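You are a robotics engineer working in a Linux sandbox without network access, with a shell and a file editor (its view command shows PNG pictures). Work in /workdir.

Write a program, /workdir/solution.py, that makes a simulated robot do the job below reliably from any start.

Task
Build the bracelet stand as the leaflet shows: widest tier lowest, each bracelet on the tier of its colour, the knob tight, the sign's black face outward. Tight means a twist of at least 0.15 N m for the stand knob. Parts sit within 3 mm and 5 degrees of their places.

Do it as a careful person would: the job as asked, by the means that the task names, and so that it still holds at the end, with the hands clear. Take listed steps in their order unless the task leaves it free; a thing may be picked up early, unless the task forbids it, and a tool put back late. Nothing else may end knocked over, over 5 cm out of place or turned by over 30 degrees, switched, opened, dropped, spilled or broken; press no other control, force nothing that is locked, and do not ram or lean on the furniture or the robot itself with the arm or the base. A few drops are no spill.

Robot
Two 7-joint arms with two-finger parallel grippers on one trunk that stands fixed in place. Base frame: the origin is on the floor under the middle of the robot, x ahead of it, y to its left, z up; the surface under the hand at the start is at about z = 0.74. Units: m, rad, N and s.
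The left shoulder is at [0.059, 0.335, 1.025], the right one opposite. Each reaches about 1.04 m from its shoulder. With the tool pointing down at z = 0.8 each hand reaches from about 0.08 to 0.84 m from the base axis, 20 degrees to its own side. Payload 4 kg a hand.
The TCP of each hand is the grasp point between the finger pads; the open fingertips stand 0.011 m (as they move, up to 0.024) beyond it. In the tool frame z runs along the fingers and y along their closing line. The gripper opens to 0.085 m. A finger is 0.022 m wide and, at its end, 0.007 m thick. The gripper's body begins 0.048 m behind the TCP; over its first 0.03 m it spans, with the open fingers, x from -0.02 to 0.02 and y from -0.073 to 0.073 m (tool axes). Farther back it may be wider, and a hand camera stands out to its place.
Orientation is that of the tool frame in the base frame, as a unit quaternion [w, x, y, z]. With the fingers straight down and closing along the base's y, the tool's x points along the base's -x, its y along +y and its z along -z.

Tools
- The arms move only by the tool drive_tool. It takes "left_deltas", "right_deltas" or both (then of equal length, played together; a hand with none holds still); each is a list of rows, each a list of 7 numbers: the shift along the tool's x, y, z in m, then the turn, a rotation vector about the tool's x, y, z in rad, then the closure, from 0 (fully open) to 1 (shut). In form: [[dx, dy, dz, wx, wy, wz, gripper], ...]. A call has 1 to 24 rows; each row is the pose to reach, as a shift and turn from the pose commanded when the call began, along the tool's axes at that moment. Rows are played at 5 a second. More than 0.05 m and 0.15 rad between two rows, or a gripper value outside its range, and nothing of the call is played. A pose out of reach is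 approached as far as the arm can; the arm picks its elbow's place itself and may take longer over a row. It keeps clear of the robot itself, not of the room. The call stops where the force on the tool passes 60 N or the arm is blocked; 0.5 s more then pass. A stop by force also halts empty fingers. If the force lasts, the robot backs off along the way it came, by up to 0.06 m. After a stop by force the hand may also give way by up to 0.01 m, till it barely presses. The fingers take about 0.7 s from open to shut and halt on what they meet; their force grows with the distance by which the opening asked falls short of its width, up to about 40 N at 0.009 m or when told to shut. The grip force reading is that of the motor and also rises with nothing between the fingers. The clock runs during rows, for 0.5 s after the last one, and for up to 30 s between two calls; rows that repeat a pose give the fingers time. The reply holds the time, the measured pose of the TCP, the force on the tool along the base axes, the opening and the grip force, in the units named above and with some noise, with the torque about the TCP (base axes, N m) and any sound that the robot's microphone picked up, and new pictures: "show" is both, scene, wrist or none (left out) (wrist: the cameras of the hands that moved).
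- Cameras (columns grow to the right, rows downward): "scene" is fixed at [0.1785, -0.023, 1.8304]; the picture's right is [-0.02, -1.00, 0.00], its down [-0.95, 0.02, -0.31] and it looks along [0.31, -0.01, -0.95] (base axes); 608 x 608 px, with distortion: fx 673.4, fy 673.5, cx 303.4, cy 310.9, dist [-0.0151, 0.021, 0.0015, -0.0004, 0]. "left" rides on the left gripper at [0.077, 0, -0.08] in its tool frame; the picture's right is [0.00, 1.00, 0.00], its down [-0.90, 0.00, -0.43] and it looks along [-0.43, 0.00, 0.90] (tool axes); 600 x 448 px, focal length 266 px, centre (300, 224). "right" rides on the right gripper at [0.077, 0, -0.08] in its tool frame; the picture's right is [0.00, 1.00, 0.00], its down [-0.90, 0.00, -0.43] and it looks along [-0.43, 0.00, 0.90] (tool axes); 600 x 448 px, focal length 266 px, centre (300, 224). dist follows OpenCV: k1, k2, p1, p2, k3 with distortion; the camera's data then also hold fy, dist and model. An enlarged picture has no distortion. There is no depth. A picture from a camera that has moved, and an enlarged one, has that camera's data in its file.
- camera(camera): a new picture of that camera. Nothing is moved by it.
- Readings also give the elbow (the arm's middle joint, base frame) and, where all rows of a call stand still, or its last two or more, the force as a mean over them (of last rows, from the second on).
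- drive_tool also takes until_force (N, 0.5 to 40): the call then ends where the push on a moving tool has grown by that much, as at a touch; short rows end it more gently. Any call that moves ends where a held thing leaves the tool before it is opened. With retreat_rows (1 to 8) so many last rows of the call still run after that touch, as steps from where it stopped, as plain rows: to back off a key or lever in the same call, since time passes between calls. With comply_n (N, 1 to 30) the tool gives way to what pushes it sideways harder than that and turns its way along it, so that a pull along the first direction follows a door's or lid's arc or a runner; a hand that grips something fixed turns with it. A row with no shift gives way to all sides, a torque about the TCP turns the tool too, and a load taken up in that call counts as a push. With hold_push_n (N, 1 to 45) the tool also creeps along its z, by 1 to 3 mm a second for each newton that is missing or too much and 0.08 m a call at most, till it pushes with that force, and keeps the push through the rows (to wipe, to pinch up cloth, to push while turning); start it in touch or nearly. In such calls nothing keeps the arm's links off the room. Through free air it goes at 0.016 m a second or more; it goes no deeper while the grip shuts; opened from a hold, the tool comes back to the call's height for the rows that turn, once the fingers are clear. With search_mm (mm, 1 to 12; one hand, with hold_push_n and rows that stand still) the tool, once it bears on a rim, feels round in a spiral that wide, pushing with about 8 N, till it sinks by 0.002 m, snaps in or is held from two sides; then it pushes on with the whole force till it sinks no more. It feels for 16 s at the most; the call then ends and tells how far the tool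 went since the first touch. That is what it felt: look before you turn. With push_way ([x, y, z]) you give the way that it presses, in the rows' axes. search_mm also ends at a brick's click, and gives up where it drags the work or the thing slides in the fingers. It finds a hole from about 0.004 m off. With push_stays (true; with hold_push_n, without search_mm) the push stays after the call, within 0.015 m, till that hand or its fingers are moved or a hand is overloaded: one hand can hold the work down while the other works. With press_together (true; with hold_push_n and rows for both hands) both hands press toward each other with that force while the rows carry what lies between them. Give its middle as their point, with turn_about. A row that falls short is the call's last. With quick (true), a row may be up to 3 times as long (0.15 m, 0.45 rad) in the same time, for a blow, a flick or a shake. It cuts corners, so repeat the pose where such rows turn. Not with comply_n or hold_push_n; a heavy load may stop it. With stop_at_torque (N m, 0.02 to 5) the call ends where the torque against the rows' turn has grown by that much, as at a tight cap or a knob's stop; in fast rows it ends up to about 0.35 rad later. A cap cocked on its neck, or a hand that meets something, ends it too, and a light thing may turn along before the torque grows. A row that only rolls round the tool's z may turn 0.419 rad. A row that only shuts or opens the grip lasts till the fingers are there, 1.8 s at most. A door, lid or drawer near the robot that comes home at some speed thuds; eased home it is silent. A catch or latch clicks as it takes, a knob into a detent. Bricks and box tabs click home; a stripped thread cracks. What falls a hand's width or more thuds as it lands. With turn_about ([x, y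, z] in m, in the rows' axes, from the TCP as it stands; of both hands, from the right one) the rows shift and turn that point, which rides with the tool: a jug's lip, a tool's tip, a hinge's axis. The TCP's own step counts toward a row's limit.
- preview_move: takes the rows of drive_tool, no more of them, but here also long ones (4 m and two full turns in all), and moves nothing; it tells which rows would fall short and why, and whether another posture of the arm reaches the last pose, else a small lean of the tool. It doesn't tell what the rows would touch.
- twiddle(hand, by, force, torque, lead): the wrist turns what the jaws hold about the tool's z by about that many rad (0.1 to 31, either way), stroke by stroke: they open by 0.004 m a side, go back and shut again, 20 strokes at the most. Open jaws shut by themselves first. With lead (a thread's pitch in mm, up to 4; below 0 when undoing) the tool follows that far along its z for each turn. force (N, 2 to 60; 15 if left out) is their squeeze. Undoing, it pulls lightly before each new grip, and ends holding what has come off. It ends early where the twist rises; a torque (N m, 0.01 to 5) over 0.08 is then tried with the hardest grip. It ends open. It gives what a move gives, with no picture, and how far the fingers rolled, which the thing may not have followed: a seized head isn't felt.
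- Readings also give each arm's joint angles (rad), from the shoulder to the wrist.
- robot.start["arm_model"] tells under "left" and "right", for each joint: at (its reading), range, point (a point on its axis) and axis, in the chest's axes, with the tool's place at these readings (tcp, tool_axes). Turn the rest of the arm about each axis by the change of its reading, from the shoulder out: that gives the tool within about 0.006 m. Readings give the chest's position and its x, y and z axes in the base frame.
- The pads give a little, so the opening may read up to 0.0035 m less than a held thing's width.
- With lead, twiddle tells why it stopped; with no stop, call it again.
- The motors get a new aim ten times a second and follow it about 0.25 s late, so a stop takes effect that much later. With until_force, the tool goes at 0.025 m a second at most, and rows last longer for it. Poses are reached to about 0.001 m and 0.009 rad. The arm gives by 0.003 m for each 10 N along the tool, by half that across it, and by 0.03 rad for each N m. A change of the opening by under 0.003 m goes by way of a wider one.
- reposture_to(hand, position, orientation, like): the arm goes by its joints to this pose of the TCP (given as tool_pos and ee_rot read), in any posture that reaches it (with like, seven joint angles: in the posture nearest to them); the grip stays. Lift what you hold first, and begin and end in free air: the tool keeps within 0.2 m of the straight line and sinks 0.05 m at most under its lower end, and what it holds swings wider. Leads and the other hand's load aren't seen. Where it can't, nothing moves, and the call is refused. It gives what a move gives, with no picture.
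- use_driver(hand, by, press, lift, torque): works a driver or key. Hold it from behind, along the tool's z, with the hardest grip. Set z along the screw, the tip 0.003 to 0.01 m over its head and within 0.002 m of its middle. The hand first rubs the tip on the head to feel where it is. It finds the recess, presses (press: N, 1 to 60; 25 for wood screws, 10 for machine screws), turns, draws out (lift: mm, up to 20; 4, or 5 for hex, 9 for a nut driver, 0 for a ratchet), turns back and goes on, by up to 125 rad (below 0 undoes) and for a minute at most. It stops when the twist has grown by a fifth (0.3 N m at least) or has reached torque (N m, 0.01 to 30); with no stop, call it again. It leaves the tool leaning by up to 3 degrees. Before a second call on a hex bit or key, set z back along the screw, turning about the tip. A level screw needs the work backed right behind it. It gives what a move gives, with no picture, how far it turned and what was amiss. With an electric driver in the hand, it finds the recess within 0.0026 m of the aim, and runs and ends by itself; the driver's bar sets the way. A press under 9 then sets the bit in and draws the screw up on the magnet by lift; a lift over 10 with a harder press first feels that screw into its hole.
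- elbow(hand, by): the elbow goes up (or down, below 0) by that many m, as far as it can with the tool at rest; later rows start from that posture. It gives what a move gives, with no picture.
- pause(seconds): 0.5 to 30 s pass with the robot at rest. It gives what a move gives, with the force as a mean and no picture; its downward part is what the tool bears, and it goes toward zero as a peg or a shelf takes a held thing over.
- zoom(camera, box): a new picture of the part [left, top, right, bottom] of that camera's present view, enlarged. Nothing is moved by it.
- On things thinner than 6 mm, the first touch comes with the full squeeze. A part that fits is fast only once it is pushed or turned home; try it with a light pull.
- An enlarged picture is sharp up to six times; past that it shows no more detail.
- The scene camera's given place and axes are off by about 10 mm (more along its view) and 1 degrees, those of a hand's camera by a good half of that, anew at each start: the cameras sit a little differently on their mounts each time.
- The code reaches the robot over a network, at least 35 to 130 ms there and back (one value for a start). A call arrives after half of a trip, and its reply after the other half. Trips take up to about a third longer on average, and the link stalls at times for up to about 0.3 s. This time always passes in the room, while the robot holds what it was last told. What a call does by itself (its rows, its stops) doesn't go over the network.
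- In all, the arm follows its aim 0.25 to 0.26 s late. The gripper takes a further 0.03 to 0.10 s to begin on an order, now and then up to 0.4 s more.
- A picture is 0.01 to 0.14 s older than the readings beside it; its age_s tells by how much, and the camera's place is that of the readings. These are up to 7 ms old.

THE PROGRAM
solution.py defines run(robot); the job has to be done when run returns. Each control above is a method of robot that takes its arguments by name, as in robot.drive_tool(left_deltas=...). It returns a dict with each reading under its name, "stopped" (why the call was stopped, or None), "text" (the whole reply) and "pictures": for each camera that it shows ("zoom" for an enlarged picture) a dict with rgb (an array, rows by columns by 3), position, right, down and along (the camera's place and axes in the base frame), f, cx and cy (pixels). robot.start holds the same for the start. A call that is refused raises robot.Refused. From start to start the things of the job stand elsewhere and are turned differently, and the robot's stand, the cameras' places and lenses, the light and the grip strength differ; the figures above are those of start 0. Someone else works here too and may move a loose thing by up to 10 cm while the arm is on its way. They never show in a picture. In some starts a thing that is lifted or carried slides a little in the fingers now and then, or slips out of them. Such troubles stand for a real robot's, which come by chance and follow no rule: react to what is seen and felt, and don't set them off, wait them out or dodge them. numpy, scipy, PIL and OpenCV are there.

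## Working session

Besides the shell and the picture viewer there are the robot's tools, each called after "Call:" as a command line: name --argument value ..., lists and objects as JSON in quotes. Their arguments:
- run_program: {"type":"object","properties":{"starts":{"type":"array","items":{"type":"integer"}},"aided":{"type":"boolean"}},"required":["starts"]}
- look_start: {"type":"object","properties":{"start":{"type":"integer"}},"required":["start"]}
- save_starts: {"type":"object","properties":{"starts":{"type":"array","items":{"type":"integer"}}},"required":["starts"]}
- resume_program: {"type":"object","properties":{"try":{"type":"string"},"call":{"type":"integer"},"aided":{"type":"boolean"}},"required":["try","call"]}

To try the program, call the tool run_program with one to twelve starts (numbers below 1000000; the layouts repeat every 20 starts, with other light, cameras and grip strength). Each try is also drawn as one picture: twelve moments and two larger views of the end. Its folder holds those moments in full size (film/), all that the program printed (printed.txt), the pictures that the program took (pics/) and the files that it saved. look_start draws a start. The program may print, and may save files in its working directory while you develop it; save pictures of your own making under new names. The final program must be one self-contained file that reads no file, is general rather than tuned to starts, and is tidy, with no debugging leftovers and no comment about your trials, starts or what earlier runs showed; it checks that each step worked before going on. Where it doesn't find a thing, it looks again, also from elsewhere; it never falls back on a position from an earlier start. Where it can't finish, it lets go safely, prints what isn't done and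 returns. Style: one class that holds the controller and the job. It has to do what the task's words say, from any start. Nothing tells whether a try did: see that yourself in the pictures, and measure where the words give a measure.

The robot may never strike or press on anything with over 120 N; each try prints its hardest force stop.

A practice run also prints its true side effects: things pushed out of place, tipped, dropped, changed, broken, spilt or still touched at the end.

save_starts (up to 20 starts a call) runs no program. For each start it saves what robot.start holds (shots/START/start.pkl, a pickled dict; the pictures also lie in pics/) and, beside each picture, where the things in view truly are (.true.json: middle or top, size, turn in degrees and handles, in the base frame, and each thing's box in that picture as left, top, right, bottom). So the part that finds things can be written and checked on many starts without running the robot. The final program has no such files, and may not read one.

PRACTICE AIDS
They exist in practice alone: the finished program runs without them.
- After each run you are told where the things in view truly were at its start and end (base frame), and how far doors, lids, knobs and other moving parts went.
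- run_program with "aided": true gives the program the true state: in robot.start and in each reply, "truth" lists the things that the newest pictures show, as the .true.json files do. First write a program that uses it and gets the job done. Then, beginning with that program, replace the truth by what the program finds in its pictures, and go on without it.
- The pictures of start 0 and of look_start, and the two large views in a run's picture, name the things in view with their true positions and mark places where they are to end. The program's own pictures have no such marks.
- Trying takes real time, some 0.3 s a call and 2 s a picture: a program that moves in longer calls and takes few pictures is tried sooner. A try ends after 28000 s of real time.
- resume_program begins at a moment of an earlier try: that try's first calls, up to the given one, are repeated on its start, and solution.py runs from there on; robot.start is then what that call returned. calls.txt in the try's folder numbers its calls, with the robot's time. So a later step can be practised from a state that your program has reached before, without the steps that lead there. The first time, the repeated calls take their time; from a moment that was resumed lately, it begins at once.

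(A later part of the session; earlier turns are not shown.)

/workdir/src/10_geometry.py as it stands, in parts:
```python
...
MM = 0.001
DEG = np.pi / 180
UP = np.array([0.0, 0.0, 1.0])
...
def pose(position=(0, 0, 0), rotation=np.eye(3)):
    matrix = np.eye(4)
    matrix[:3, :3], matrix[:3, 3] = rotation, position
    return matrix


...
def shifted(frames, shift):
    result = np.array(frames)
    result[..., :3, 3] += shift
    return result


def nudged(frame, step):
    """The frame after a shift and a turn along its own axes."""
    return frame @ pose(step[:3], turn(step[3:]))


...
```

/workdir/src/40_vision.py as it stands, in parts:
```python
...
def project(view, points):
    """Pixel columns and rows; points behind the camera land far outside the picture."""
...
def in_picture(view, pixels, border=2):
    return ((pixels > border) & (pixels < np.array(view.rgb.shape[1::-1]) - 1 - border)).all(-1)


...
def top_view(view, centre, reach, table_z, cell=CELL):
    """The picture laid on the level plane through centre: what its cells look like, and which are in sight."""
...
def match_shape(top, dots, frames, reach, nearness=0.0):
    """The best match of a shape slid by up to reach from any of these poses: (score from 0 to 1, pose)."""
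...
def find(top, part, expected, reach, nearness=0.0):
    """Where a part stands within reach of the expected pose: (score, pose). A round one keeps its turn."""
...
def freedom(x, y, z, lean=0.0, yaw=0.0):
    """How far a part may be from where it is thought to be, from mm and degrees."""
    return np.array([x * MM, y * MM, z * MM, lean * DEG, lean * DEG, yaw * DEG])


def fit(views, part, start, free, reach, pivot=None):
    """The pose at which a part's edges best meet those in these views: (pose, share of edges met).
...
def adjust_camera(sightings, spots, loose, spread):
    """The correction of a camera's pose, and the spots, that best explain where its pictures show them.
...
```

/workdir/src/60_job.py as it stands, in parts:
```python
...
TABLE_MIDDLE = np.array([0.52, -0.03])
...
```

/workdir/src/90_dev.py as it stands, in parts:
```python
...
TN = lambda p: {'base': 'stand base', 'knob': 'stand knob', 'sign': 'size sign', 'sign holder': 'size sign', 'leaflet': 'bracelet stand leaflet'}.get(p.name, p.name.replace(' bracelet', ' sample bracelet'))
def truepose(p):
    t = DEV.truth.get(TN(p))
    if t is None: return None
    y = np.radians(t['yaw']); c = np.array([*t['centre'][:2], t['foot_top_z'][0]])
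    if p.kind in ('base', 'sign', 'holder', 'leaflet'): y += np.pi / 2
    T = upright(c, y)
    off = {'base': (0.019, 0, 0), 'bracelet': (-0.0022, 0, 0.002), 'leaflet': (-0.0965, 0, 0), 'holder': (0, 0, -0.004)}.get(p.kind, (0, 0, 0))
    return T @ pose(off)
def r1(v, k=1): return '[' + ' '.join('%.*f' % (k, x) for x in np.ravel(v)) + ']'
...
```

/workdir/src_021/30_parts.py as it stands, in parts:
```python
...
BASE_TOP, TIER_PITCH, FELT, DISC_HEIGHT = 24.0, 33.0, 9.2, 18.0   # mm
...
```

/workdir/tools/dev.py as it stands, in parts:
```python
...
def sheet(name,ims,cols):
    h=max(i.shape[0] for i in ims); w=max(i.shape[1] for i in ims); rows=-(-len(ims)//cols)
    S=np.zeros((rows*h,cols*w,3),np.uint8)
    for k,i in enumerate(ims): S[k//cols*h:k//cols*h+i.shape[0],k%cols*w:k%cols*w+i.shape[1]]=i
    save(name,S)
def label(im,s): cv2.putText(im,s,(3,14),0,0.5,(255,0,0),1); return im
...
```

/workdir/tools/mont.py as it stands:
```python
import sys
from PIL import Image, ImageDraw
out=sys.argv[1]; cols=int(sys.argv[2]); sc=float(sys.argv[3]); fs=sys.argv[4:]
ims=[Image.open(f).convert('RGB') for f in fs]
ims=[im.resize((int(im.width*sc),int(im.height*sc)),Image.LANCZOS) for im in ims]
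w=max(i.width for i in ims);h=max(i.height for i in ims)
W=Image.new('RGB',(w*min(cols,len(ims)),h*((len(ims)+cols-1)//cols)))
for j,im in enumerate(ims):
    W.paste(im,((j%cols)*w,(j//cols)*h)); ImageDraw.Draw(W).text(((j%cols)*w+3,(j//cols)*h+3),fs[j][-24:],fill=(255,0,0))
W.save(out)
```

Call:
run_program --starts '[220,311,318,327,354,356,368,374,4,6,19,12]' --aided true

```text
start 220: the program ran to its end; ended at 37 s after 21 calls; force stops 0; side effects: none; picture: runs/028_start220/film.png
truly, at the start (base frame, m): stand base middle [0.456, -0.063, 0.757], turned -90.0 degrees; purple tier middle [0.427, 0.258, 0.761], turned -149.0 degrees; purple sample bracelet middle [0.59, -0.344, 0.749], turned 104.0 degrees; teal tier middle [0.523, -0.196, 0.761], turned -87.0 degrees; teal sample bracelet middle [0.409, 0.106, 0.749], turned -145.0 degrees; yellow tier middle [0.548, 0.1, 0.761], turned -74.0 degrees; yellow sample bracelet middle [0.399, -0.197, 0.749], turned 77.0 degrees; pink tier middle [0.392, -0.352, 0.761], turned -80.0 degrees; pink sample bracelet middle [0.677, 0.139, 0.749], turned -132.0 degrees; white tier middle [0.75, 0.271, 0.771], turned 135.0 degrees; white sample bracelet middle [0.808, -0.344, 0.749], turned 17.0 degrees; top disc middle [0.654, -0.228, 0.749], turned 97.0 degrees; size sign middle [0.658, 0.025, 0.77], turned -90.0 degrees; stand knob middle [0.606, -0.078, 0.75], turned 65.0 degrees; red buckle socket middle [0.621, -0.523, 0.746], turned -175.0 degrees
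truly, at the end (base frame, m): stand base middle [0.456, -0.063, 0.757], turned -90.0 degrees; purple tier middle [0.427, 0.258, 0.761], turned -149.0 degrees; purple sample bracelet middle [0.59, -0.344, 0.749], turned 104.0 degrees; teal tier middle [0.523, -0.196, 0.761], turned -87.0 degrees; teal sample bracelet middle [0.409, 0.106, 0.749], turned -145.0 degrees; yellow tier middle [0.548, 0.1, 0.761], turned -74.0 degrees; yellow sample bracelet middle [0.399, -0.197, 0.749], turned 77.0 degrees; pink tier middle [0.392, -0.352, 0.761], turned -80.0 degrees; pink sample bracelet middle [0.677, 0.139, 0.749], turned -132.0 degrees; white tier middle [0.75, 0.271, 0.771], turned 135.0 degrees; white sample bracelet middle [0.808, -0.344, 0.749], turned 17.0 degrees; top disc middle [0.654, -0.228, 0.749], turned 97.0 degrees; size sign middle [0.658, 0.025, 0.77], turned -90.0 degrees; stand knob middle [0.606, -0.078, 0.75], turned 65.0 degrees

start 311: the program ran to its end; ended at 36 s after 21 calls; force stops 0; side effects: none; picture: runs/028_start311/film.png
truly, at the start (base frame, m): stand base middle [0.399, -0.109, 0.757], turned -93.0 degrees; purple tier middle [0.273, 0.102, 0.761], turned -148.0 degrees; purple sample bracelet middle [0.44, -0.395, 0.749], turned 129.0 degrees; teal tier middle [0.443, -0.25, 0.761], turned -86.0 degrees; teal sample bracelet middle [0.251, -0.099, 0.749], turned 173.0 degrees; yellow tier middle [0.456, 0.061, 0.761], turned -87.0 degrees; yellow sample bracelet middle [0.296, -0.325, 0.749], turned -12.0 degrees; pink tier middle [0.282, -0.454, 0.761], turned 16.0 degrees; pink sample bracelet middle [0.435, 0.221, 0.749], turned 99.0 degrees; white tier middle [0.648, 0.227, 0.771],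 turned -87.0 degrees; white sample bracelet middle [0.578, -0.409, 0.749], turned 137.0 degrees; top disc middle [0.586, -0.291, 0.749], turned -91.0 degrees; size sign middle [0.558, -0.025, 0.77], turned -90.0 degrees; stand knob middle [0.569, -0.118, 0.75], turned -18.0 degrees; bracelet stand leaflet middle [0.785, -0.165, 0.873], turned -99.0 degrees
truly, at the end (base frame, m): stand base middle [0.399, -0.109, 0.757], turned -93.0 degrees; purple tier middle [0.273, 0.102, 0.761], turned -148.0 degrees; purple sample bracelet middle [0.44, -0.395, 0.749], turned 129.0 degrees; teal tier middle [0.443, -0.25, 0.761], turned -86.0 degrees; teal sample bracelet middle [0.251, -0.099, 0.749], turned 173.0 degrees; yellow tier middle [0.456, 0.061, 0.761], turned -87.0 degrees; yellow sample bracelet middle [0.296, -0.325, 0.749], turned -12.0 degrees; pink tier middle [0.282, -0.454, 0.761], turned 16.0 degrees; pink sample bracelet middle [0.435, 0.221, 0.749], turned 99.0 degrees; white tier middle [0.648, 0.227, 0.771], turned -87.0 degrees; white sample bracelet middle [0.578, -0.409, 0.749], turned 137.0 degrees; top disc middle [0.586, -0.291, 0.749], turned -91.0 degrees; size sign middle [0.558, -0.025, 0.77], turned -90.0 degrees; stand knob middle [0.569, -0.118, 0.75], turned -18.0 degrees; red buckle socket middle [0.521, -0.573, 0.746], turned -175.0 degrees

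start 318: the program ran to its end; ended at 35 s after 21 calls; force stops 0; side effects: none; picture: runs/028_start318/film.png
truly, at the start (base frame, m): stand base middle [0.402, -0.052, 0.757], turned -90.0 degrees; purple tier middle [0.301, 0.254, 0.761], turned 22.0 degrees; purple sample bracelet middle [0.434, -0.403, 0.749], turned -101.0 degrees; teal tier middle [0.449, -0.204, 0.761], turned -91.0 degrees; teal sample bracelet middle [0.238, -0.065, 0.749], turned 167.0 degrees; yellow tier middle [0.468, 0.12, 0.761], turned -82.0 degrees; yellow sample bracelet middle [0.31, -0.196, 0.749], turned -6.0 degrees; pink tier middle [0.301, -0.373, 0.761], turned 58.0 degrees; pink sample bracelet middle [0.445, 0.281, 0.749], turned 109.0 degrees; white tier middle [0.592, 0.273, 0.771], turned 150.0 degrees; white sample bracelet middle [0.687, -0.312, 0.749], turned 20.0 degrees; top disc middle [0.596, -0.182, 0.749], turned 89.0 degrees; size sign middle [0.558, 0.025, 0.77], turned -90.0 degrees; stand knob middle [0.61, 0.075, 0.75], turned 28.0 degrees; red buckle socket middle [0.521, -0.523, 0.746], turned -175.0 degrees; thumb nut middle [0.613, -0.53, 0.747], turned -90.0 degrees
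truly, at the end (base frame, m): stand base middle [0.402, -0.052, 0.757], turned -90.0 degrees; purple tier middle [0.301, 0.254, 0.761], turned 22.0 degrees; purple sample bracelet middle [0.434, -0.403, 0.749], turned -101.0 degrees; teal tier middle [0.449, -0.204, 0.761], turned -91.0 degrees; teal sample bracelet middle [0.238, -0.065, 0.749], turned 167.0 degrees; yellow tier middle [0.468, 0.12, 0.761], turned -82.0 degrees; yellow sample bracelet middle [0.31, -0.196, 0.749], turned -6.0 degrees; pink tier middle [0.301, -0.373, 0.761], turned 58.0 degrees; pink sample bracelet middle [0.445, 0.281, 0.749], turned 109.0 degrees; white tier middle [0.592, 0.273, 0.771], turned 150.0 degrees; white sample bracelet middle [0.687, -0.312, 0.749], turned 20.0 degrees; top disc middle [0.596, -0.182, 0.749], turned 89.0 degrees; size sign middle [0.558, 0.025, 0.77], turned -90.0 degrees; stand knob middle [0.61, 0.075, 0.75], turned 28.0 degrees; red buckle socket middle [0.521, -0.523, 0.746], turned -175.0 degrees; long post middle [0.621, -0.615, 0.77], turned -95.0 degrees

start 327: the program ran to its end; ended at 38 s after 21 calls; force stops 0; side effects: none; picture: runs/028_start327/film.png
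truly, at the start (base frame, m): stand base middle [0.394, -0.1, 0.757], turned -90.0 degrees; purple tier middle [0.352, 0.186, 0.761], turned 104.0 degrees; purple sample bracelet middle [0.427, -0.402, 0.749], turned 72.0 degrees; teal tier middle [0.458, -0.238, 0.761], turned -94.0 degrees; teal sample bracelet middle [0.225, -0.105, 0.749], turned -13.0 degrees; yellow tier middle [0.443, 0.038, 0.761], turned 109.0 degrees; yellow sample bracelet middle [0.324, -0.235, 0.749], turned -155.0 degrees; pink tier middle [0.277, -0.436, 0.761], turned 173.0 degrees; pink sample bracelet middle [0.309, 0.031, 0.749], turned -7.0 degrees; white tier middle [0.546, 0.21, 0.771], turned -125.0 degrees; white sample bracelet middle [0.61, -0.393, 0.749], turned -118.0 degrees; top disc middle [0.597, -0.258, 0.749], turned 92.0 degrees; size sign middle [0.558, -0.025, 0.77], turned -90.0 degrees; stand knob middle [0.533, -0.13, 0.75], turned 8.0 degrees; bracelet stand leaflet middle [0.79, -0.091, 0.873], turned -102.0 degrees; red buckle socket middle [0.521, -0.573, 0.746], turned -175.0 degrees
truly, at the end (base frame, m): stand base middle [0.394, -0.1, 0.757], turned -90.0 degrees; purple tier middle [0.352, 0.186, 0.761], turned 104.0 degrees; purple sample bracelet middle [0.427, -0.402, 0.749], turned 72.0 degrees; teal tier middle [0.458, -0.238, 0.761], turned -94.0 degrees; teal sample bracelet middle [0.225, -0.105, 0.749], turned -13.0 degrees; yellow tier middle [0.443, 0.038, 0.761], turned 109.0 degrees; yellow sample bracelet middle [0.324, -0.235, 0.749], turned -155.0 degrees; pink tier middle [0.277, -0.436, 0.761], turned 173.0 degrees; pink sample bracelet middle [0.309, 0.031, 0.749], turned -7.0 degrees; white tier middle [0.546, 0.21, 0.771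], turned -125.0 degrees; white sample bracelet middle [0.61, -0.393, 0.749], turned -118.0 degrees; size sign middle [0.558, -0.025, 0.77], turned -90.0 degrees; stand knob middle [0.533, -0.13, 0.75], turned 8.0 degrees; red buckle socket middle [0.521, -0.573, 0.746], turned -175.0 degrees

start 354: the program ran to its end; ended at 48 s after 21 calls; force stops 0; side effects: none; picture: runs/028_start354/film.png
truly, at the start (base frame, m): stand base middle [0.508, -0.099, 0.757], turned -94.0 degrees; purple tier middle [0.381, 0.271, 0.761], turned -139.0 degrees; purple sample bracelet middle [0.509, -0.419, 0.749], turned 128.0 degrees; teal tier middle [0.536, -0.248, 0.761], turned -85.0 degrees; teal sample bracelet middle [0.43, 0.069, 0.749], turned 120.0 degrees; yellow tier middle [0.562, 0.042, 0.761], turned -76.0 degrees; yellow sample bracelet middle [0.401, -0.246, 0.749], turned -131.0 degrees; pink tier middle [0.376, -0.387, 0.761], turned -106.0 degrees; pink sample bracelet middle [0.53, 0.231, 0.749], turned 94.0 degrees; white tier middle [0.797, 0.134, 0.771], turned 175.0 degrees; white sample bracelet middle [0.646, -0.427, 0.749], turned -37.0 degrees; top disc middle [0.662, -0.145, 0.749], turned -105.0 degrees; size sign middle [0.658, -0.025, 0.77], turned -90.0 degrees; stand knob middle [0.38, -0.085, 0.75], turned 115.0 degrees; red buckle socket middle [0.621, -0.573, 0.746], turned -175.0 degrees; thumb nut middle [0.713, -0.58, 0.747], turned -90.0 degrees
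truly, at the end (base frame, m): stand base middle [0.508, -0.099, 0.757], turned -94.0 degrees; purple tier middle [0.381, 0.271, 0.761], turned -139.0 degrees; purple sample bracelet middle [0.509, -0.419, 0.749], turned 128.0 degrees; teal tier middle [0.536, -0.248, 0.761], turned -85.0 degrees; teal sample bracelet middle [0.43, 0.069, 0.749], turned 120.0 degrees; yellow tier middle [0.562, 0.042, 0.761], turned -76.0 degrees; yellow sample bracelet middle [0.401, -0.246, 0.749], turned -131.0 degrees; pink tier middle [0.376, -0.387, 0.761], turned -106.0 degrees; pink sample bracelet middle [0.53, 0.231, 0.749], turned 94.0 degrees; white tier middle [0.797, 0.134, 0.771], turned 175.0 degrees; white sample bracelet middle [0.646, -0.427, 0.749], turned -37.0 degrees; top disc middle [0.662, -0.145, 0.749], turned -105.0 degrees; size sign middle [0.658, -0.025, 0.77], turned -90.0 degrees; stand knob middle [0.38, -0.085, 0.75], turned 115.0 degrees

start 356: the program ran to its end; ended at 36 s after 21 calls; force stops 0; side effects: none; picture: runs/028_start356/film.png
truly, at the start (base frame, m): stand base middle [0.431, 0.041, 0.757], turned -90.0 degrees; purple tier middle [0.285, 0.351, 0.761], turned 175.0 degrees; purple sample bracelet middle [0.433, -0.227, 0.749], turned 107.0 degrees; teal tier middle [0.422, -0.095, 0.761], turned -80.0 degrees; teal sample bracelet middle [0.29, 0.204, 0.749], turned -20.0 degrees; yellow tier middle [0.449, 0.22, 0.761], turned -72.0 degrees; yellow sample bracelet middle [0.26, 0.007, 0.749], turned 81.0 degrees; pink tier middle [0.281, -0.223, 0.761], turned 32.0 degrees; pink sample bracelet middle [0.484, 0.375, 0.749], turned 105.0 degrees; white tier middle [0.643, 0.313, 0.771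], turned -66.0 degrees; white sample bracelet middle [0.649, -0.333, 0.749], turned -127.0 degrees; top disc middle [0.56, -0.169, 0.749], turned 82.0 degrees; size sign middle [0.558, 0.125, 0.77], turned -90.0 degrees; stand knob middle [0.314, -0.12, 0.75], turned -51.0 degrees; bracelet stand leaflet middle [0.78, -0.035, 0.873], turned -92.0 degrees; red buckle socket middle [0.521, -0.423, 0.746], turned -175.0 degrees
truly, at the end (base frame, m): stand base middle [0.431, 0.041, 0.757], turned -90.0 degrees; purple tier middle [0.285, 0.351, 0.761], turned 175.0 degrees; purple sample bracelet middle [0.433, -0.227, 0.749], turned 107.0 degrees; teal tier middle [0.422, -0.095, 0.761], turned -80.0 degrees; teal sample bracelet middle [0.29, 0.204, 0.749], turned -20.0 degrees; yellow tier middle [0.449, 0.22, 0.761], turned -72.0 degrees; yellow sample bracelet middle [0.26, 0.007, 0.749], turned 81.0 degrees; pink tier middle [0.281, -0.223, 0.761], turned 32.0 degrees; pink sample bracelet middle [0.484, 0.375, 0.749], turned 105.0 degrees; white tier middle [0.643, 0.313, 0.771], turned -66.0 degrees; white sample bracelet middle [0.649, -0.333, 0.749], turned -127.0 degrees; top disc middle [0.56, -0.169, 0.749], turned 82.0 degrees; size sign middle [0.558, 0.125, 0.77], turned -90.0 degrees; stand knob middle [0.314, -0.12, 0.75], turned -51.0 degrees; red buckle socket middle [0.521, -0.423, 0.746], turned -175.0 degrees; cuff loom bed middle [0.555, -0.7, 0.761], turned -90.0 degrees

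start 368: the program ran to its end; ended at 36 s after 21 calls; force stops 0; side effects: none; picture: runs/028_start368/film.png
truly, at the start (base frame, m): stand base middle [0.444, -0.05, 0.757], turned -90.0 degrees; purple tier middle [0.431, 0.151, 0.761], turned 68.0 degrees; purple sample bracelet middle [0.494, -0.389, 0.749], turned -162.0 degrees; teal tier middle [0.476, -0.249, 0.761], turned -103.0 degrees; teal sample bracelet middle [0.296, -0.02, 0.749], turned -76.0 degrees; yellow tier middle [0.722, 0.274, 0.761], turned -108.0 degrees; yellow sample bracelet middle [0.329, -0.213, 0.749], turned 82.0 degrees; pink tier middle [0.336, -0.349, 0.761], turned 88.0 degrees; pink sample bracelet middle [0.595, 0.321, 0.749], turned 168.0 degrees; white tier middle [0.576, 0.203, 0.771], turned -173.0 degrees; white sample bracelet middle [0.645, -0.293, 0.749], turned 56.0 degrees; top disc middle [0.645, -0.141, 0.749], turned -3.0 degrees; size sign middle [0.608, 0.025, 0.77], turned -90.0 degrees; stand knob middle [0.561, -0.079, 0.75], turned 111.0 degrees; bracelet stand leaflet middle [0.832, -0.071, 0.873], turned -84.0 degrees
truly, at the end (base frame, m): stand base middle [0.444, -0.05, 0.757], turned -90.0 degrees; purple tier middle [0.431, 0.151, 0.761], turned 68.0 degrees; purple sample bracelet middle [0.494, -0.389, 0.749], turned -162.0 degrees; teal tier middle [0.476, -0.249, 0.761], turned -103.0 degrees; teal sample bracelet middle [0.296, -0.02, 0.749], turned -76.0 degrees; yellow tier middle [0.722, 0.274, 0.761], turned -108.0 degrees; yellow sample bracelet middle [0.329, -0.213, 0.749], turned 82.0 degrees; pink tier middle [0.336, -0.349, 0.761], turned 88.0 degrees; pink sample bracelet middle [0.595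, 0.321, 0.749], turned 168.0 degrees; white tier middle [0.576, 0.203, 0.771], turned -173.0 degrees; top disc middle [0.645, -0.141, 0.749], turned -3.0 degrees; size sign middle [0.608, 0.025, 0.77], turned -90.0 degrees; stand knob middle [0.561, -0.079, 0.75], turned 111.0 degrees; red buckle socket middle [0.571, -0.523, 0.746], turned -175.0 degrees

start 374: the program ran to its end; ended at 48 s after 21 calls; force stops 0; side effects: none; picture: runs/028_start374/film.png
truly, at the start (base frame, m): stand base middle [0.508, -0.099, 0.757], turned -94.0 degrees; purple tier middle [0.381, 0.271, 0.761], turned -139.0 degrees; purple sample bracelet middle [0.509, -0.419, 0.749], turned 128.0 degrees; teal tier middle [0.536, -0.248, 0.761], turned -85.0 degrees; teal sample bracelet middle [0.43, 0.069, 0.749], turned 120.0 degrees; yellow tier middle [0.562, 0.042, 0.761], turned -76.0 degrees; yellow sample bracelet middle [0.401, -0.246, 0.749], turned -131.0 degrees; pink tier middle [0.376, -0.387, 0.761], turned -106.0 degrees; pink sample bracelet middle [0.53, 0.231, 0.749], turned 94.0 degrees; white tier middle [0.797, 0.134, 0.771], turned 175.0 degrees; white sample bracelet middle [0.646, -0.427, 0.749], turned -37.0 degrees; top disc middle [0.662, -0.145, 0.749], turned -105.0 degrees; size sign middle [0.658, -0.025, 0.77], turned -90.0 degrees; stand knob middle [0.38, -0.085, 0.75], turned 115.0 degrees; red buckle socket middle [0.621, -0.573, 0.746], turned -175.0 degrees; thumb nut middle [0.713, -0.58, 0.747], turned -90.0 degrees
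truly, at the end (base frame, m): stand base middle [0.508, -0.099, 0.757], turned -94.0 degrees; purple tier middle [0.381, 0.271, 0.761], turned -139.0 degrees; purple sample bracelet middle [0.509, -0.419, 0.749], turned 128.0 degrees; teal tier middle [0.536, -0.248, 0.761], turned -85.0 degrees; teal sample bracelet middle [0.43, 0.069, 0.749], turned 120.0 degrees; yellow tier middle [0.562, 0.042, 0.761], turned -76.0 degrees; yellow sample bracelet middle [0.401, -0.246, 0.749], turned -131.0 degrees; pink tier middle [0.376, -0.387, 0.761], turned -106.0 degrees; pink sample bracelet middle [0.53, 0.231, 0.749], turned 94.0 degrees; white tier middle [0.797, 0.134, 0.771], turned 175.0 degrees; white sample bracelet middle [0.646, -0.427, 0.749], turned -37.0 degrees; top disc middle [0.662, -0.145, 0.749], turned -105.0 degrees; size sign middle [0.658, -0.025, 0.77], turned -90.0 degrees; stand knob middle [0.38, -0.085, 0.75], turned 115.0 degrees

start 4: the program did not end by itself; ended at 49 s after 20 calls; force stops 0; side effects: none; picture: runs/028_start4/film.png
truly, at the start (base frame, m): stand base middle [0.413, -0.097, 0.757], turned 90.0 degrees; purple tier middle [0.298, 0.22, 0.761], turned 0.0 degrees; purple sample bracelet middle [0.423, -0.482, 0.749], turned 175.0 degrees; teal tier middle [0.44, -0.3, 0.761], turned -1.0 degrees; teal sample bracelet middle [0.269, -0.127, 0.749], turned 73.0 degrees; yellow tier middle [0.366, 0.042, 0.761], turned -71.0 degrees; yellow sample bracelet middle [0.293, -0.3, 0.749], turned 94.0 degrees; pink tier middle [0.285, -0.442, 0.761], turned -157.0 degrees; pink sample bracelet middle [0.411, 0.201, 0.749], turned 85.0 degrees; white tier middle [0.575, 0.183, 0.771],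 turned 67.0 degrees; white sample bracelet middle [0.544, -0.435, 0.749], turned -153.0 degrees; top disc middle [0.575, -0.321, 0.749], turned 15.0 degrees; size sign middle [0.558, -0.025, 0.77], turned -90.0 degrees; stand knob middle [0.496, -0.213, 0.75], turned 6.0 degrees; red buckle socket middle [0.521, -0.573, 0.746], turned -175.0 degrees; thumb nut middle [0.613, -0.58, 0.747], turned -90.0 degrees
truly, at the end (base frame, m): stand base middle [0.413, -0.097, 0.757], turned 90.0 degrees; purple tier middle [0.298, 0.22, 0.761], turned 0.0 degrees; purple sample bracelet middle [0.423, -0.482, 0.749], turned 175.0 degrees; teal tier middle [0.44, -0.3, 0.761], turned -1.0 degrees; teal sample bracelet middle [0.269, -0.127, 0.749], turned 73.0 degrees; yellow tier middle [0.366, 0.042, 0.761], turned -71.0 degrees; yellow sample bracelet middle [0.293, -0.3, 0.749], turned 94.0 degrees; pink tier middle [0.285, -0.442, 0.761], turned -157.0 degrees; pink sample bracelet middle [0.411, 0.201, 0.749], turned 85.0 degrees; white tier middle [0.575, 0.183, 0.771], turned 67.0 degrees; white sample bracelet middle [0.544, -0.435, 0.749], turned -153.0 degrees; top disc middle [0.575, -0.321, 0.749], turned 15.0 degrees; size sign middle [0.558, -0.025, 0.77], turned -90.0 degrees; stand knob middle [0.496, -0.213, 0.75], turned 6.0 degrees; red buckle socket middle [0.521, -0.573, 0.746], turned -175.0 degrees

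start 6: the program ran to its end; ended at 43 s after 21 calls; force stops 0; side effects: none; picture: runs/028_start6/film.png
truly, at the start (base frame, m): stand base middle [0.318, 0.046, 0.757], turned 94.0 degrees; purple tier middle [0.291, 0.348, 0.761], turned -86.0 degrees; purple sample bracelet middle [0.418, -0.242, 0.749], turned 123.0 degrees; teal tier middle [0.44, -0.091, 0.761], turned -90.0 degrees; teal sample bracelet middle [0.303, 0.199, 0.749], turned 1.0 degrees; yellow tier middle [0.446, 0.232, 0.761], turned -63.0 degrees; yellow sample bracelet middle [0.275, -0.123, 0.749], turned -128.0 degrees; pink tier middle [0.247, -0.316, 0.761], turned -127.0 degrees; pink sample bracelet middle [0.437, 0.381, 0.749], turned 116.0 degrees; white tier middle [0.584, 0.338, 0.771], turned 120.0 degrees; white sample bracelet middle [0.635, -0.253, 0.749], turned -3.0 degrees; top disc middle [0.556, 0.013, 0.749], turned 83.0 degrees; size sign middle [0.558, 0.125, 0.77], turned -90.0 degrees; stand knob middle [0.571, -0.179, 0.75], turned 114.0 degrees; bracelet stand leaflet middle [0.782, 0.143, 0.873], turned -85.0 degrees
truly, at the end (base frame, m): stand base middle [0.318, 0.046, 0.757], turned 94.0 degrees; purple tier middle [0.291, 0.348, 0.761], turned -86.0 degrees; purple sample bracelet middle [0.418, -0.242, 0.749], turned 123.0 degrees; teal tier middle [0.44, -0.091, 0.761], turned -90.0 degrees; teal sample bracelet middle [0.303, 0.199, 0.749], turned 1.0 degrees; yellow tier middle [0.446, 0.232, 0.761], turned -63.0 degrees; yellow sample bracelet middle [0.275, -0.123, 0.749], turned -128.0 degrees; pink tier middle [0.247, -0.316, 0.761], turned -127.0 degrees; pink sample bracelet middle [0.437, 0.381, 0.749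], turned 116.0 degrees; white tier middle [0.584, 0.338, 0.771], turned 120.0 degrees; white sample bracelet middle [0.635, -0.253, 0.749], turned -3.0 degrees; top disc middle [0.556, 0.013, 0.749], turned 83.0 degrees; size sign middle [0.558, 0.125, 0.77], turned -90.0 degrees; stand knob middle [0.571, -0.179, 0.75], turned 114.0 degrees; red buckle socket middle [0.521, -0.423, 0.746], turned -175.0 degrees; cuff loom bed middle [0.555, -0.7, 0.761], turned -90.0 degrees

start 19: the program ran to its end; ended at 36 s after 21 calls; force stops 0; side effects: none; picture: runs/028_start19/film.png
truly, at the start (base frame, m): stand base middle [0.557, 0.057, 0.757], turned -86.0 degrees; purple tier middle [0.437, 0.372, 0.761], turned 23.0 degrees; purple sample bracelet middle [0.591, -0.222, 0.749], turned 89.0 degrees; teal tier middle [0.581, -0.084, 0.761], turned 86.0 degrees; teal sample bracelet middle [0.4, 0.125, 0.749], turned 173.0 degrees; yellow tier middle [0.526, 0.217, 0.761], turned -94.0 degrees; yellow sample bracelet middle [0.424, -0.128, 0.749], turned 17.0 degrees; pink tier middle [0.453, -0.286, 0.761], turned -172.0 degrees; pink sample bracelet middle [0.631, 0.374, 0.749], turned 7.0 degrees; white tier middle [0.82, 0.37, 0.771], turned 81.0 degrees; white sample bracelet middle [0.716, -0.288, 0.749], turned 170.0 degrees; top disc middle [0.722, -0.093, 0.749], turned 12.0 degrees; size sign middle [0.708, 0.125, 0.77], turned -90.0 degrees; stand knob middle [0.708, 0.043, 0.75], turned -122.0 degrees
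truly, at the end (base frame, m): stand base middle [0.557, 0.057, 0.757], turned -86.0 degrees; purple tier middle [0.437, 0.372, 0.761], turned 23.0 degrees; purple sample bracelet middle [0.591, -0.222, 0.749], turned 89.0 degrees; teal tier middle [0.581, -0.084, 0.761], turned 86.0 degrees; teal sample bracelet middle [0.4, 0.125, 0.749], turned 173.0 degrees; yellow tier middle [0.526, 0.217, 0.761], turned -94.0 degrees; yellow sample bracelet middle [0.424, -0.128, 0.749], turned 17.0 degrees; pink tier middle [0.453, -0.286, 0.761], turned -172.0 degrees; pink sample bracelet middle [0.631, 0.374, 0.749], turned 7.0 degrees; white tier middle [0.82, 0.37, 0.771], turned 81.0 degrees; white sample bracelet middle [0.716, -0.288, 0.749], turned 170.0 degrees; top disc middle [0.722, -0.093, 0.749], turned 12.0 degrees; size sign middle [0.708, 0.125, 0.77], turned -90.0 degrees; stand knob middle [0.708, 0.043, 0.75], turned -122.0 degrees

start 12: the program ran to its end; ended at 44 s after 21 calls; force stops 0; side effects: none; picture: runs/028_start12/film.png
truly, at the start (base frame, m): stand base middle [0.36, -0.106, 0.757], turned -87.0 degrees; purple tier middle [0.293, 0.248, 0.761], turned 126.0 degrees; purple sample bracelet middle [0.416, -0.381, 0.749], turned 131.0 degrees; teal tier middle [0.402, -0.25, 0.761], turned -90.0 degrees; teal sample bracelet middle [0.282, 0.069, 0.749], turned 69.0 degrees; yellow tier middle [0.414, 0.059, 0.761], turned -97.0 degrees; yellow sample bracelet middle [0.276, -0.246, 0.749], turned 136.0 degrees; pink tier middle [0.268, -0.435, 0.761], turned 75.0 degrees; pink sample bracelet middle [0.524, 0.201, 0.749], turned -126.0 degrees; white tier middle [0.689, 0.209, 0.771], turned 102.0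 degrees; white sample bracelet middle [0.543, -0.428, 0.749], turned -107.0 degrees; top disc middle [0.587, -0.271, 0.749], turned 173.0 degrees; size sign middle [0.558, -0.025, 0.77], turned -90.0 degrees; stand knob middle [0.594, -0.181, 0.75], turned 126.0 degrees; bracelet stand leaflet middle [0.783, -0.096, 0.873], turned -100.0 degrees; red buckle socket middle [0.521, -0.573, 0.746], turned -175.0 degrees
truly, at the end (base frame, m): stand base middle [0.36, -0.106, 0.757], turned -87.0 degrees; purple tier middle [0.293, 0.248, 0.761], turned 126.0 degrees; purple sample bracelet middle [0.416, -0.381, 0.749], turned 131.0 degrees; teal tier middle [0.402, -0.25, 0.761], turned -90.0 degrees; teal sample bracelet middle [0.282, 0.069, 0.749], turned 69.0 degrees; yellow tier middle [0.414, 0.059, 0.761], turned -97.0 degrees; yellow sample bracelet middle [0.276, -0.246, 0.749], turned 136.0 degrees; pink tier middle [0.268, -0.435, 0.761], turned 75.0 degrees; pink sample bracelet middle [0.524, 0.201, 0.749], turned -126.0 degrees; white tier middle [0.689, 0.209, 0.771], turned 102.0 degrees; white sample bracelet middle [0.543, -0.428, 0.749], turned -107.0 degrees; top disc middle [0.587, -0.271, 0.749], turned 173.0 degrees; size sign middle [0.558, -0.025, 0.77], turned -90.0 degrees; stand knob middle [0.594, -0.181, 0.75], turned 126.0 degrees; red buckle socket middle [0.521, -0.573, 0.746], turned -175.0 degrees
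```

```bash
cd /workdir; ls runs/028_start4; cat runs/028_start4/printed.txt | tail; cat runs/028_start4/dev.txt | cut -c1-300; tail -5 runs/028_start4/calls.txt; for s in 220 311 318 327 354 356 368 374 6 19 12; do echo -n "$s "; grep -h "survey\|!!\|REF" runs/028_start$s/dev.txt | grep -o "^ *[0-9]* *[0-9.]*\|!!.*\|REF.*\|('[a-z ]*', \(None\|[0-9][0-9][0-9]\|[2-9][0-9]\))\|clutter.*" | tr '\n' ' '; tail -1 runs/028_start$s/dev.txt; done
```

```text
calls.txt
film
film.png
pics
printed.txt
solution.py
16 43.3 s drive_tool
17 44.4 s pause
18 44.5 s camera
19 45.3 s drive_tool
20 48.9 s reposture_to
220   20   36.7 clutter 49355   21   36.7 end cpu 57 real 548
311   20   35.6 clutter 30176   21   35.6 end cpu 54 real 562
318   20   35.1 ('white tier', 20) ('teal bracelet', 20) ('pink bracelet', 22) ('knob', 111) clutter 28943   21   35.1 end cpu 54 real 554
327   20   37.4 clutter 32662   21   37.4 end cpu 55 real 513
354   20   48.2 ('yellow bracelet', 313) clutter 55860   21   48.2 end cpu 56 real 553
356   20   36.0 clutter 25268   21   36.0 end cpu 52 real 559
368   20   35.9 clutter 43417   21   35.9 end cpu 54 real 567
374   20   47.9 clutter 51908   21   47.9 end cpu 56 real 555
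6   20   43.2 clutter 34551   21   43.2 end cpu 55 real 545
19   20   35.7 ('leaflet', None) clutter 49041   21   35.7 end cpu 56 real 499
12   20   43.6 ('knob', 319) clutter 28787   21   43.6 end cpu 55 real 553cat: runs/028_start4/dev.txt: No such file or directory
```

```bash
cd /workdir && free -m; cat /sys/fs/cgroup/memory.max /sys/fs/cgroup/memory.events 2>/dev/null; nproc; python3 tools/mont.py /tmp/h.png 4 0.65 runs/028_start318/pics/0{1,2}*_{left,right}.png runs/028_start354/pics/0{1,2}*_{left,right}.png runs/028_start19/pics/0{1,2}*_{left,right}.png; ls runs/028_start318/pics
```

```text
               total        used        free      shared  buff/cache   available
Mem:            3987         344        3577          13         286        3643
Swap:              0           0           0
2
000_left.json
000_left.png
000_right.json
000_right.png
000_scene.json
000_scene.png
009_left.json
009_left.png
013_left.json
013_left.png
019_right.json
019_right.png
023_right.json
023_right.png
026_scene.json
026_scene.pngTraceback (most recent call last):
  File "/workdir/tools/mont.py", line 4, in <module>
    ims=[Image.open(f).convert('RGB') for f in fs]
         ~~~~~~~~~~^^^
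    fp = builtins.open(filename, "rb")
FileNotFoundError: [Errno 2] No such file or directory: 'runs/028_start318/pics/02*_left.png'
```

View /tmp/h.png

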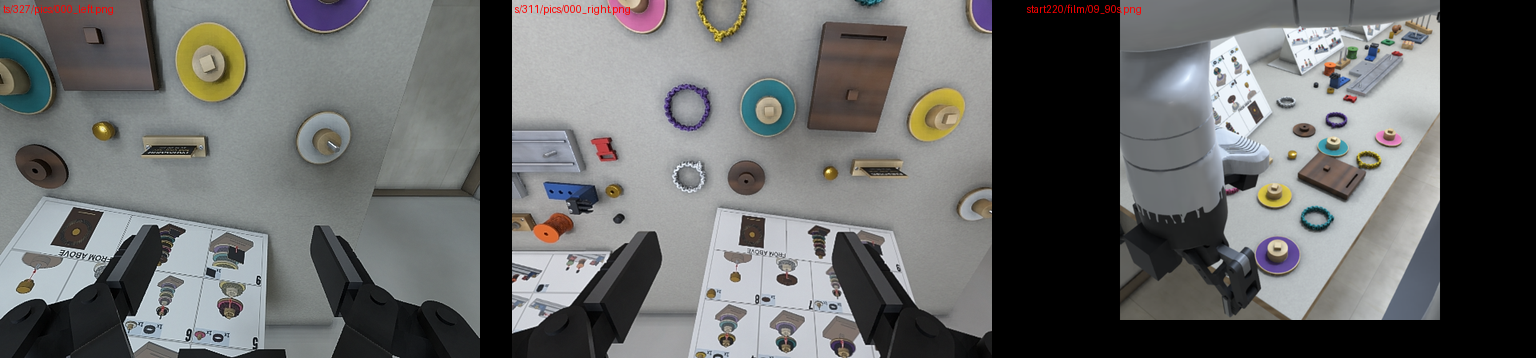

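View /tmp/h.png

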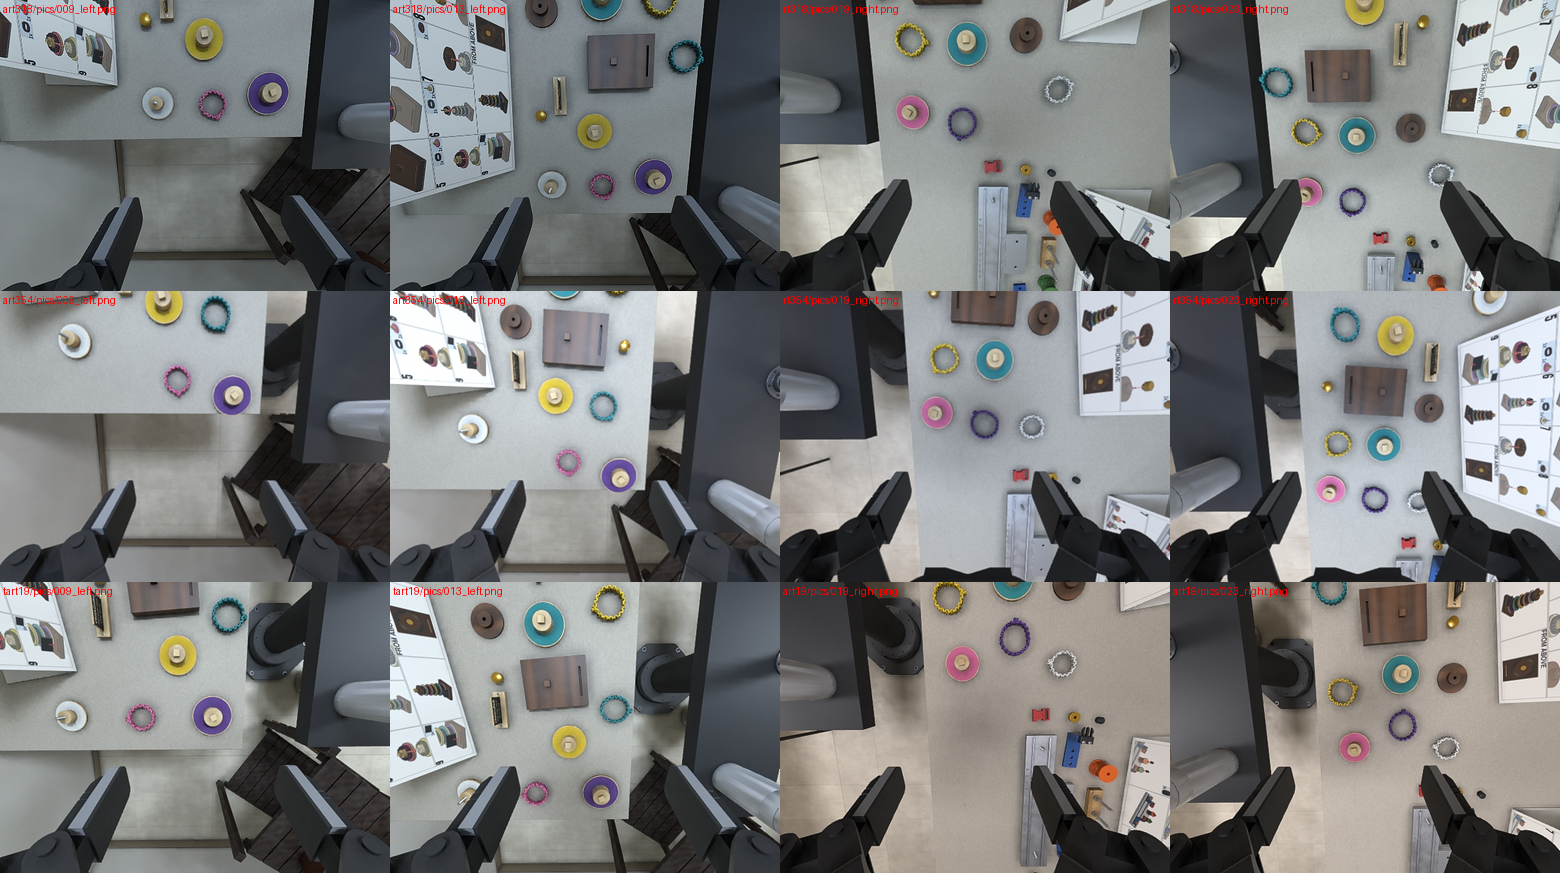

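```bash
cd /workdir && python3 - <<'E'
s=open('/tmp/ov.py').read()
s=s.replace("    b.overlook=lambda h: V[:2] if h=='left' else V[2:]\n","""    T=D['truth']
    for pair in (V[:2],V[2:]):
        S=[];spots=[]
        for t in b.tiers:
            P=truepose(t,T[t.name]); spots.append(P[:3,3]+UP*FELT*MM)
            for v in pair:
                if in_picture(v,project(v,P[:3,3]),30):
                    f,sh=max((fit([v],t,shifted(P,np.r_[x,y,0]*MM),freedom(20,20,10),6*MM) for x in(-10,0,10) for y in(-10,0,10)),key=lambda r:r[1])
                    if sh>0.55: S.append((v,len(spots)-1,project(v,f[:3,3]+UP*FELT*MM)))
        step=adjust_camera(S,np.array(spots),(0.5*MM,0.1*MM),(4*MM,0.6*DEG))[0]
        for v in pair: v.camera=nudged(v.camera,step) if CAL else v.camera
    b.overlook=lambda h: V[1:2] if h=='left' else V[3:]
""").replace("def builder(s):","def builder(s,CAL=1):")
open('/tmp/ov.py','w').write(s)
E
(python3 /tmp/ov.py [220,311,318,327,354,356] & python3 /tmp/ov.py [368,374,6,19,12]; wait) 2>&1 | cut -c1-200
```

```text
220 [0 1] [['knob none', 'sign holder 141', 'sign 141'], ['knob none', 'sign holder 141', 'sign 141']] clutter 20895 cpu 13.1 7.3 MB 312
368 [-1 -1] [['leaflet 64'], []] clutter 15863 cpu 13.2 6.2 MB 313
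311 [0 -0] [[], []] clutter 11620 cpu 16.0 7.5 MB 328
374 [0 1] [[], []] clutter 19818 cpu 16.2 7.9 MB 329
318 [0 -0] [[], []] clutter 13921 cpu 15.2 6.9 MB 328
6 [-1 -0] [[], []] clutter 12622 cpu 15.7 6.3 MB 329
327 [-0 -0] [[], []] clutter 10202 cpu 17.3 7.9 MB 328
19 [0 0] [['leaflet none', 'white tier none'], ['leaflet none', 'white tier none']] clutter 23908 cpu 17.0 9.2 MB 329
354 [-0 1] [[], []] clutter 25676 cpu 16.6 7.4 MB 333
12 [0 1] [['pink tier none'], ['pink tier none']] clutter 10838 cpu 17.1 7.4 MB 329
356 [0 -1] [['purple tier none'], ['purple tier none']] clutter 10063 cpu 16.3 7.1 MB 333
```

```bash
cd /workdir && cat > /tmp/ov2.py <<'E'
exec(open('/tmp/ov.py').read().split("if __name__")[0])
ims=[]
for s in (220,19,368):
    b,V,T=builder(s)
    for v in (V[1],V[3]):
        top=top_view(v,np.r_[TABLE_MIDDLE,0.752],0.66,0.74)
        for p in (b.leaflet,b.holder):
            if TN(p) not in T: continue
            P=truepose(p,T[TN(p)]); P[2,3]=0.74
            sc,f=match_shape(top,p.dots,[P],0.02)
            e=pose((0.72,0,0.74)) if p is b.leaflet else pose((*TABLE_MIDDLE,0.74))
            s2,f2=find(top,p,e,0.3 if p is b.leaflet else 0.6,0.5)
            print(s,p.name,'at truth %.2f'%sc,r1((f-P)[:2,3]*1e3,0),'search %.2f'%s2,r1((f2-P)[:2,3]*1e3,0))
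        m=top.maps; ims.append(label(cv2.resize(np.uint8(np.dstack([m['wood'],m['paper'],m['black']])*top.seen[...,None]*215+40*top.seen[...,None])[::-1,::-1],None,fx=0.75,fy=0.75),str(s)))
sheet('/tmp/s.png',[ims[i] for i in(0,2,4,1,3,5)],3)
E
python3 /tmp/ov2.py
```

```text
220 sign holder at truth 0.78 [0 1] search 0.78 [0 1]
220 sign holder at truth 0.84 [0 1] search 0.70 [-96 103]
19 sign holder at truth 0.78 [0 1] search 0.79 [0 1]
19 sign holder at truth 0.50 [2 1] search 0.56 [4 1]
368 leaflet at truth 0.43 [2 13] search 0.44 [-10 17]
368 sign holder at truth 0.82 [0 1] search 0.82 [0 1]
368 leaflet at truth 0.52 [4 -5] search 0.53 [-64 3]
368 sign holder at truth 0.89 [0 -1] search 0.88 [0 -1]
```

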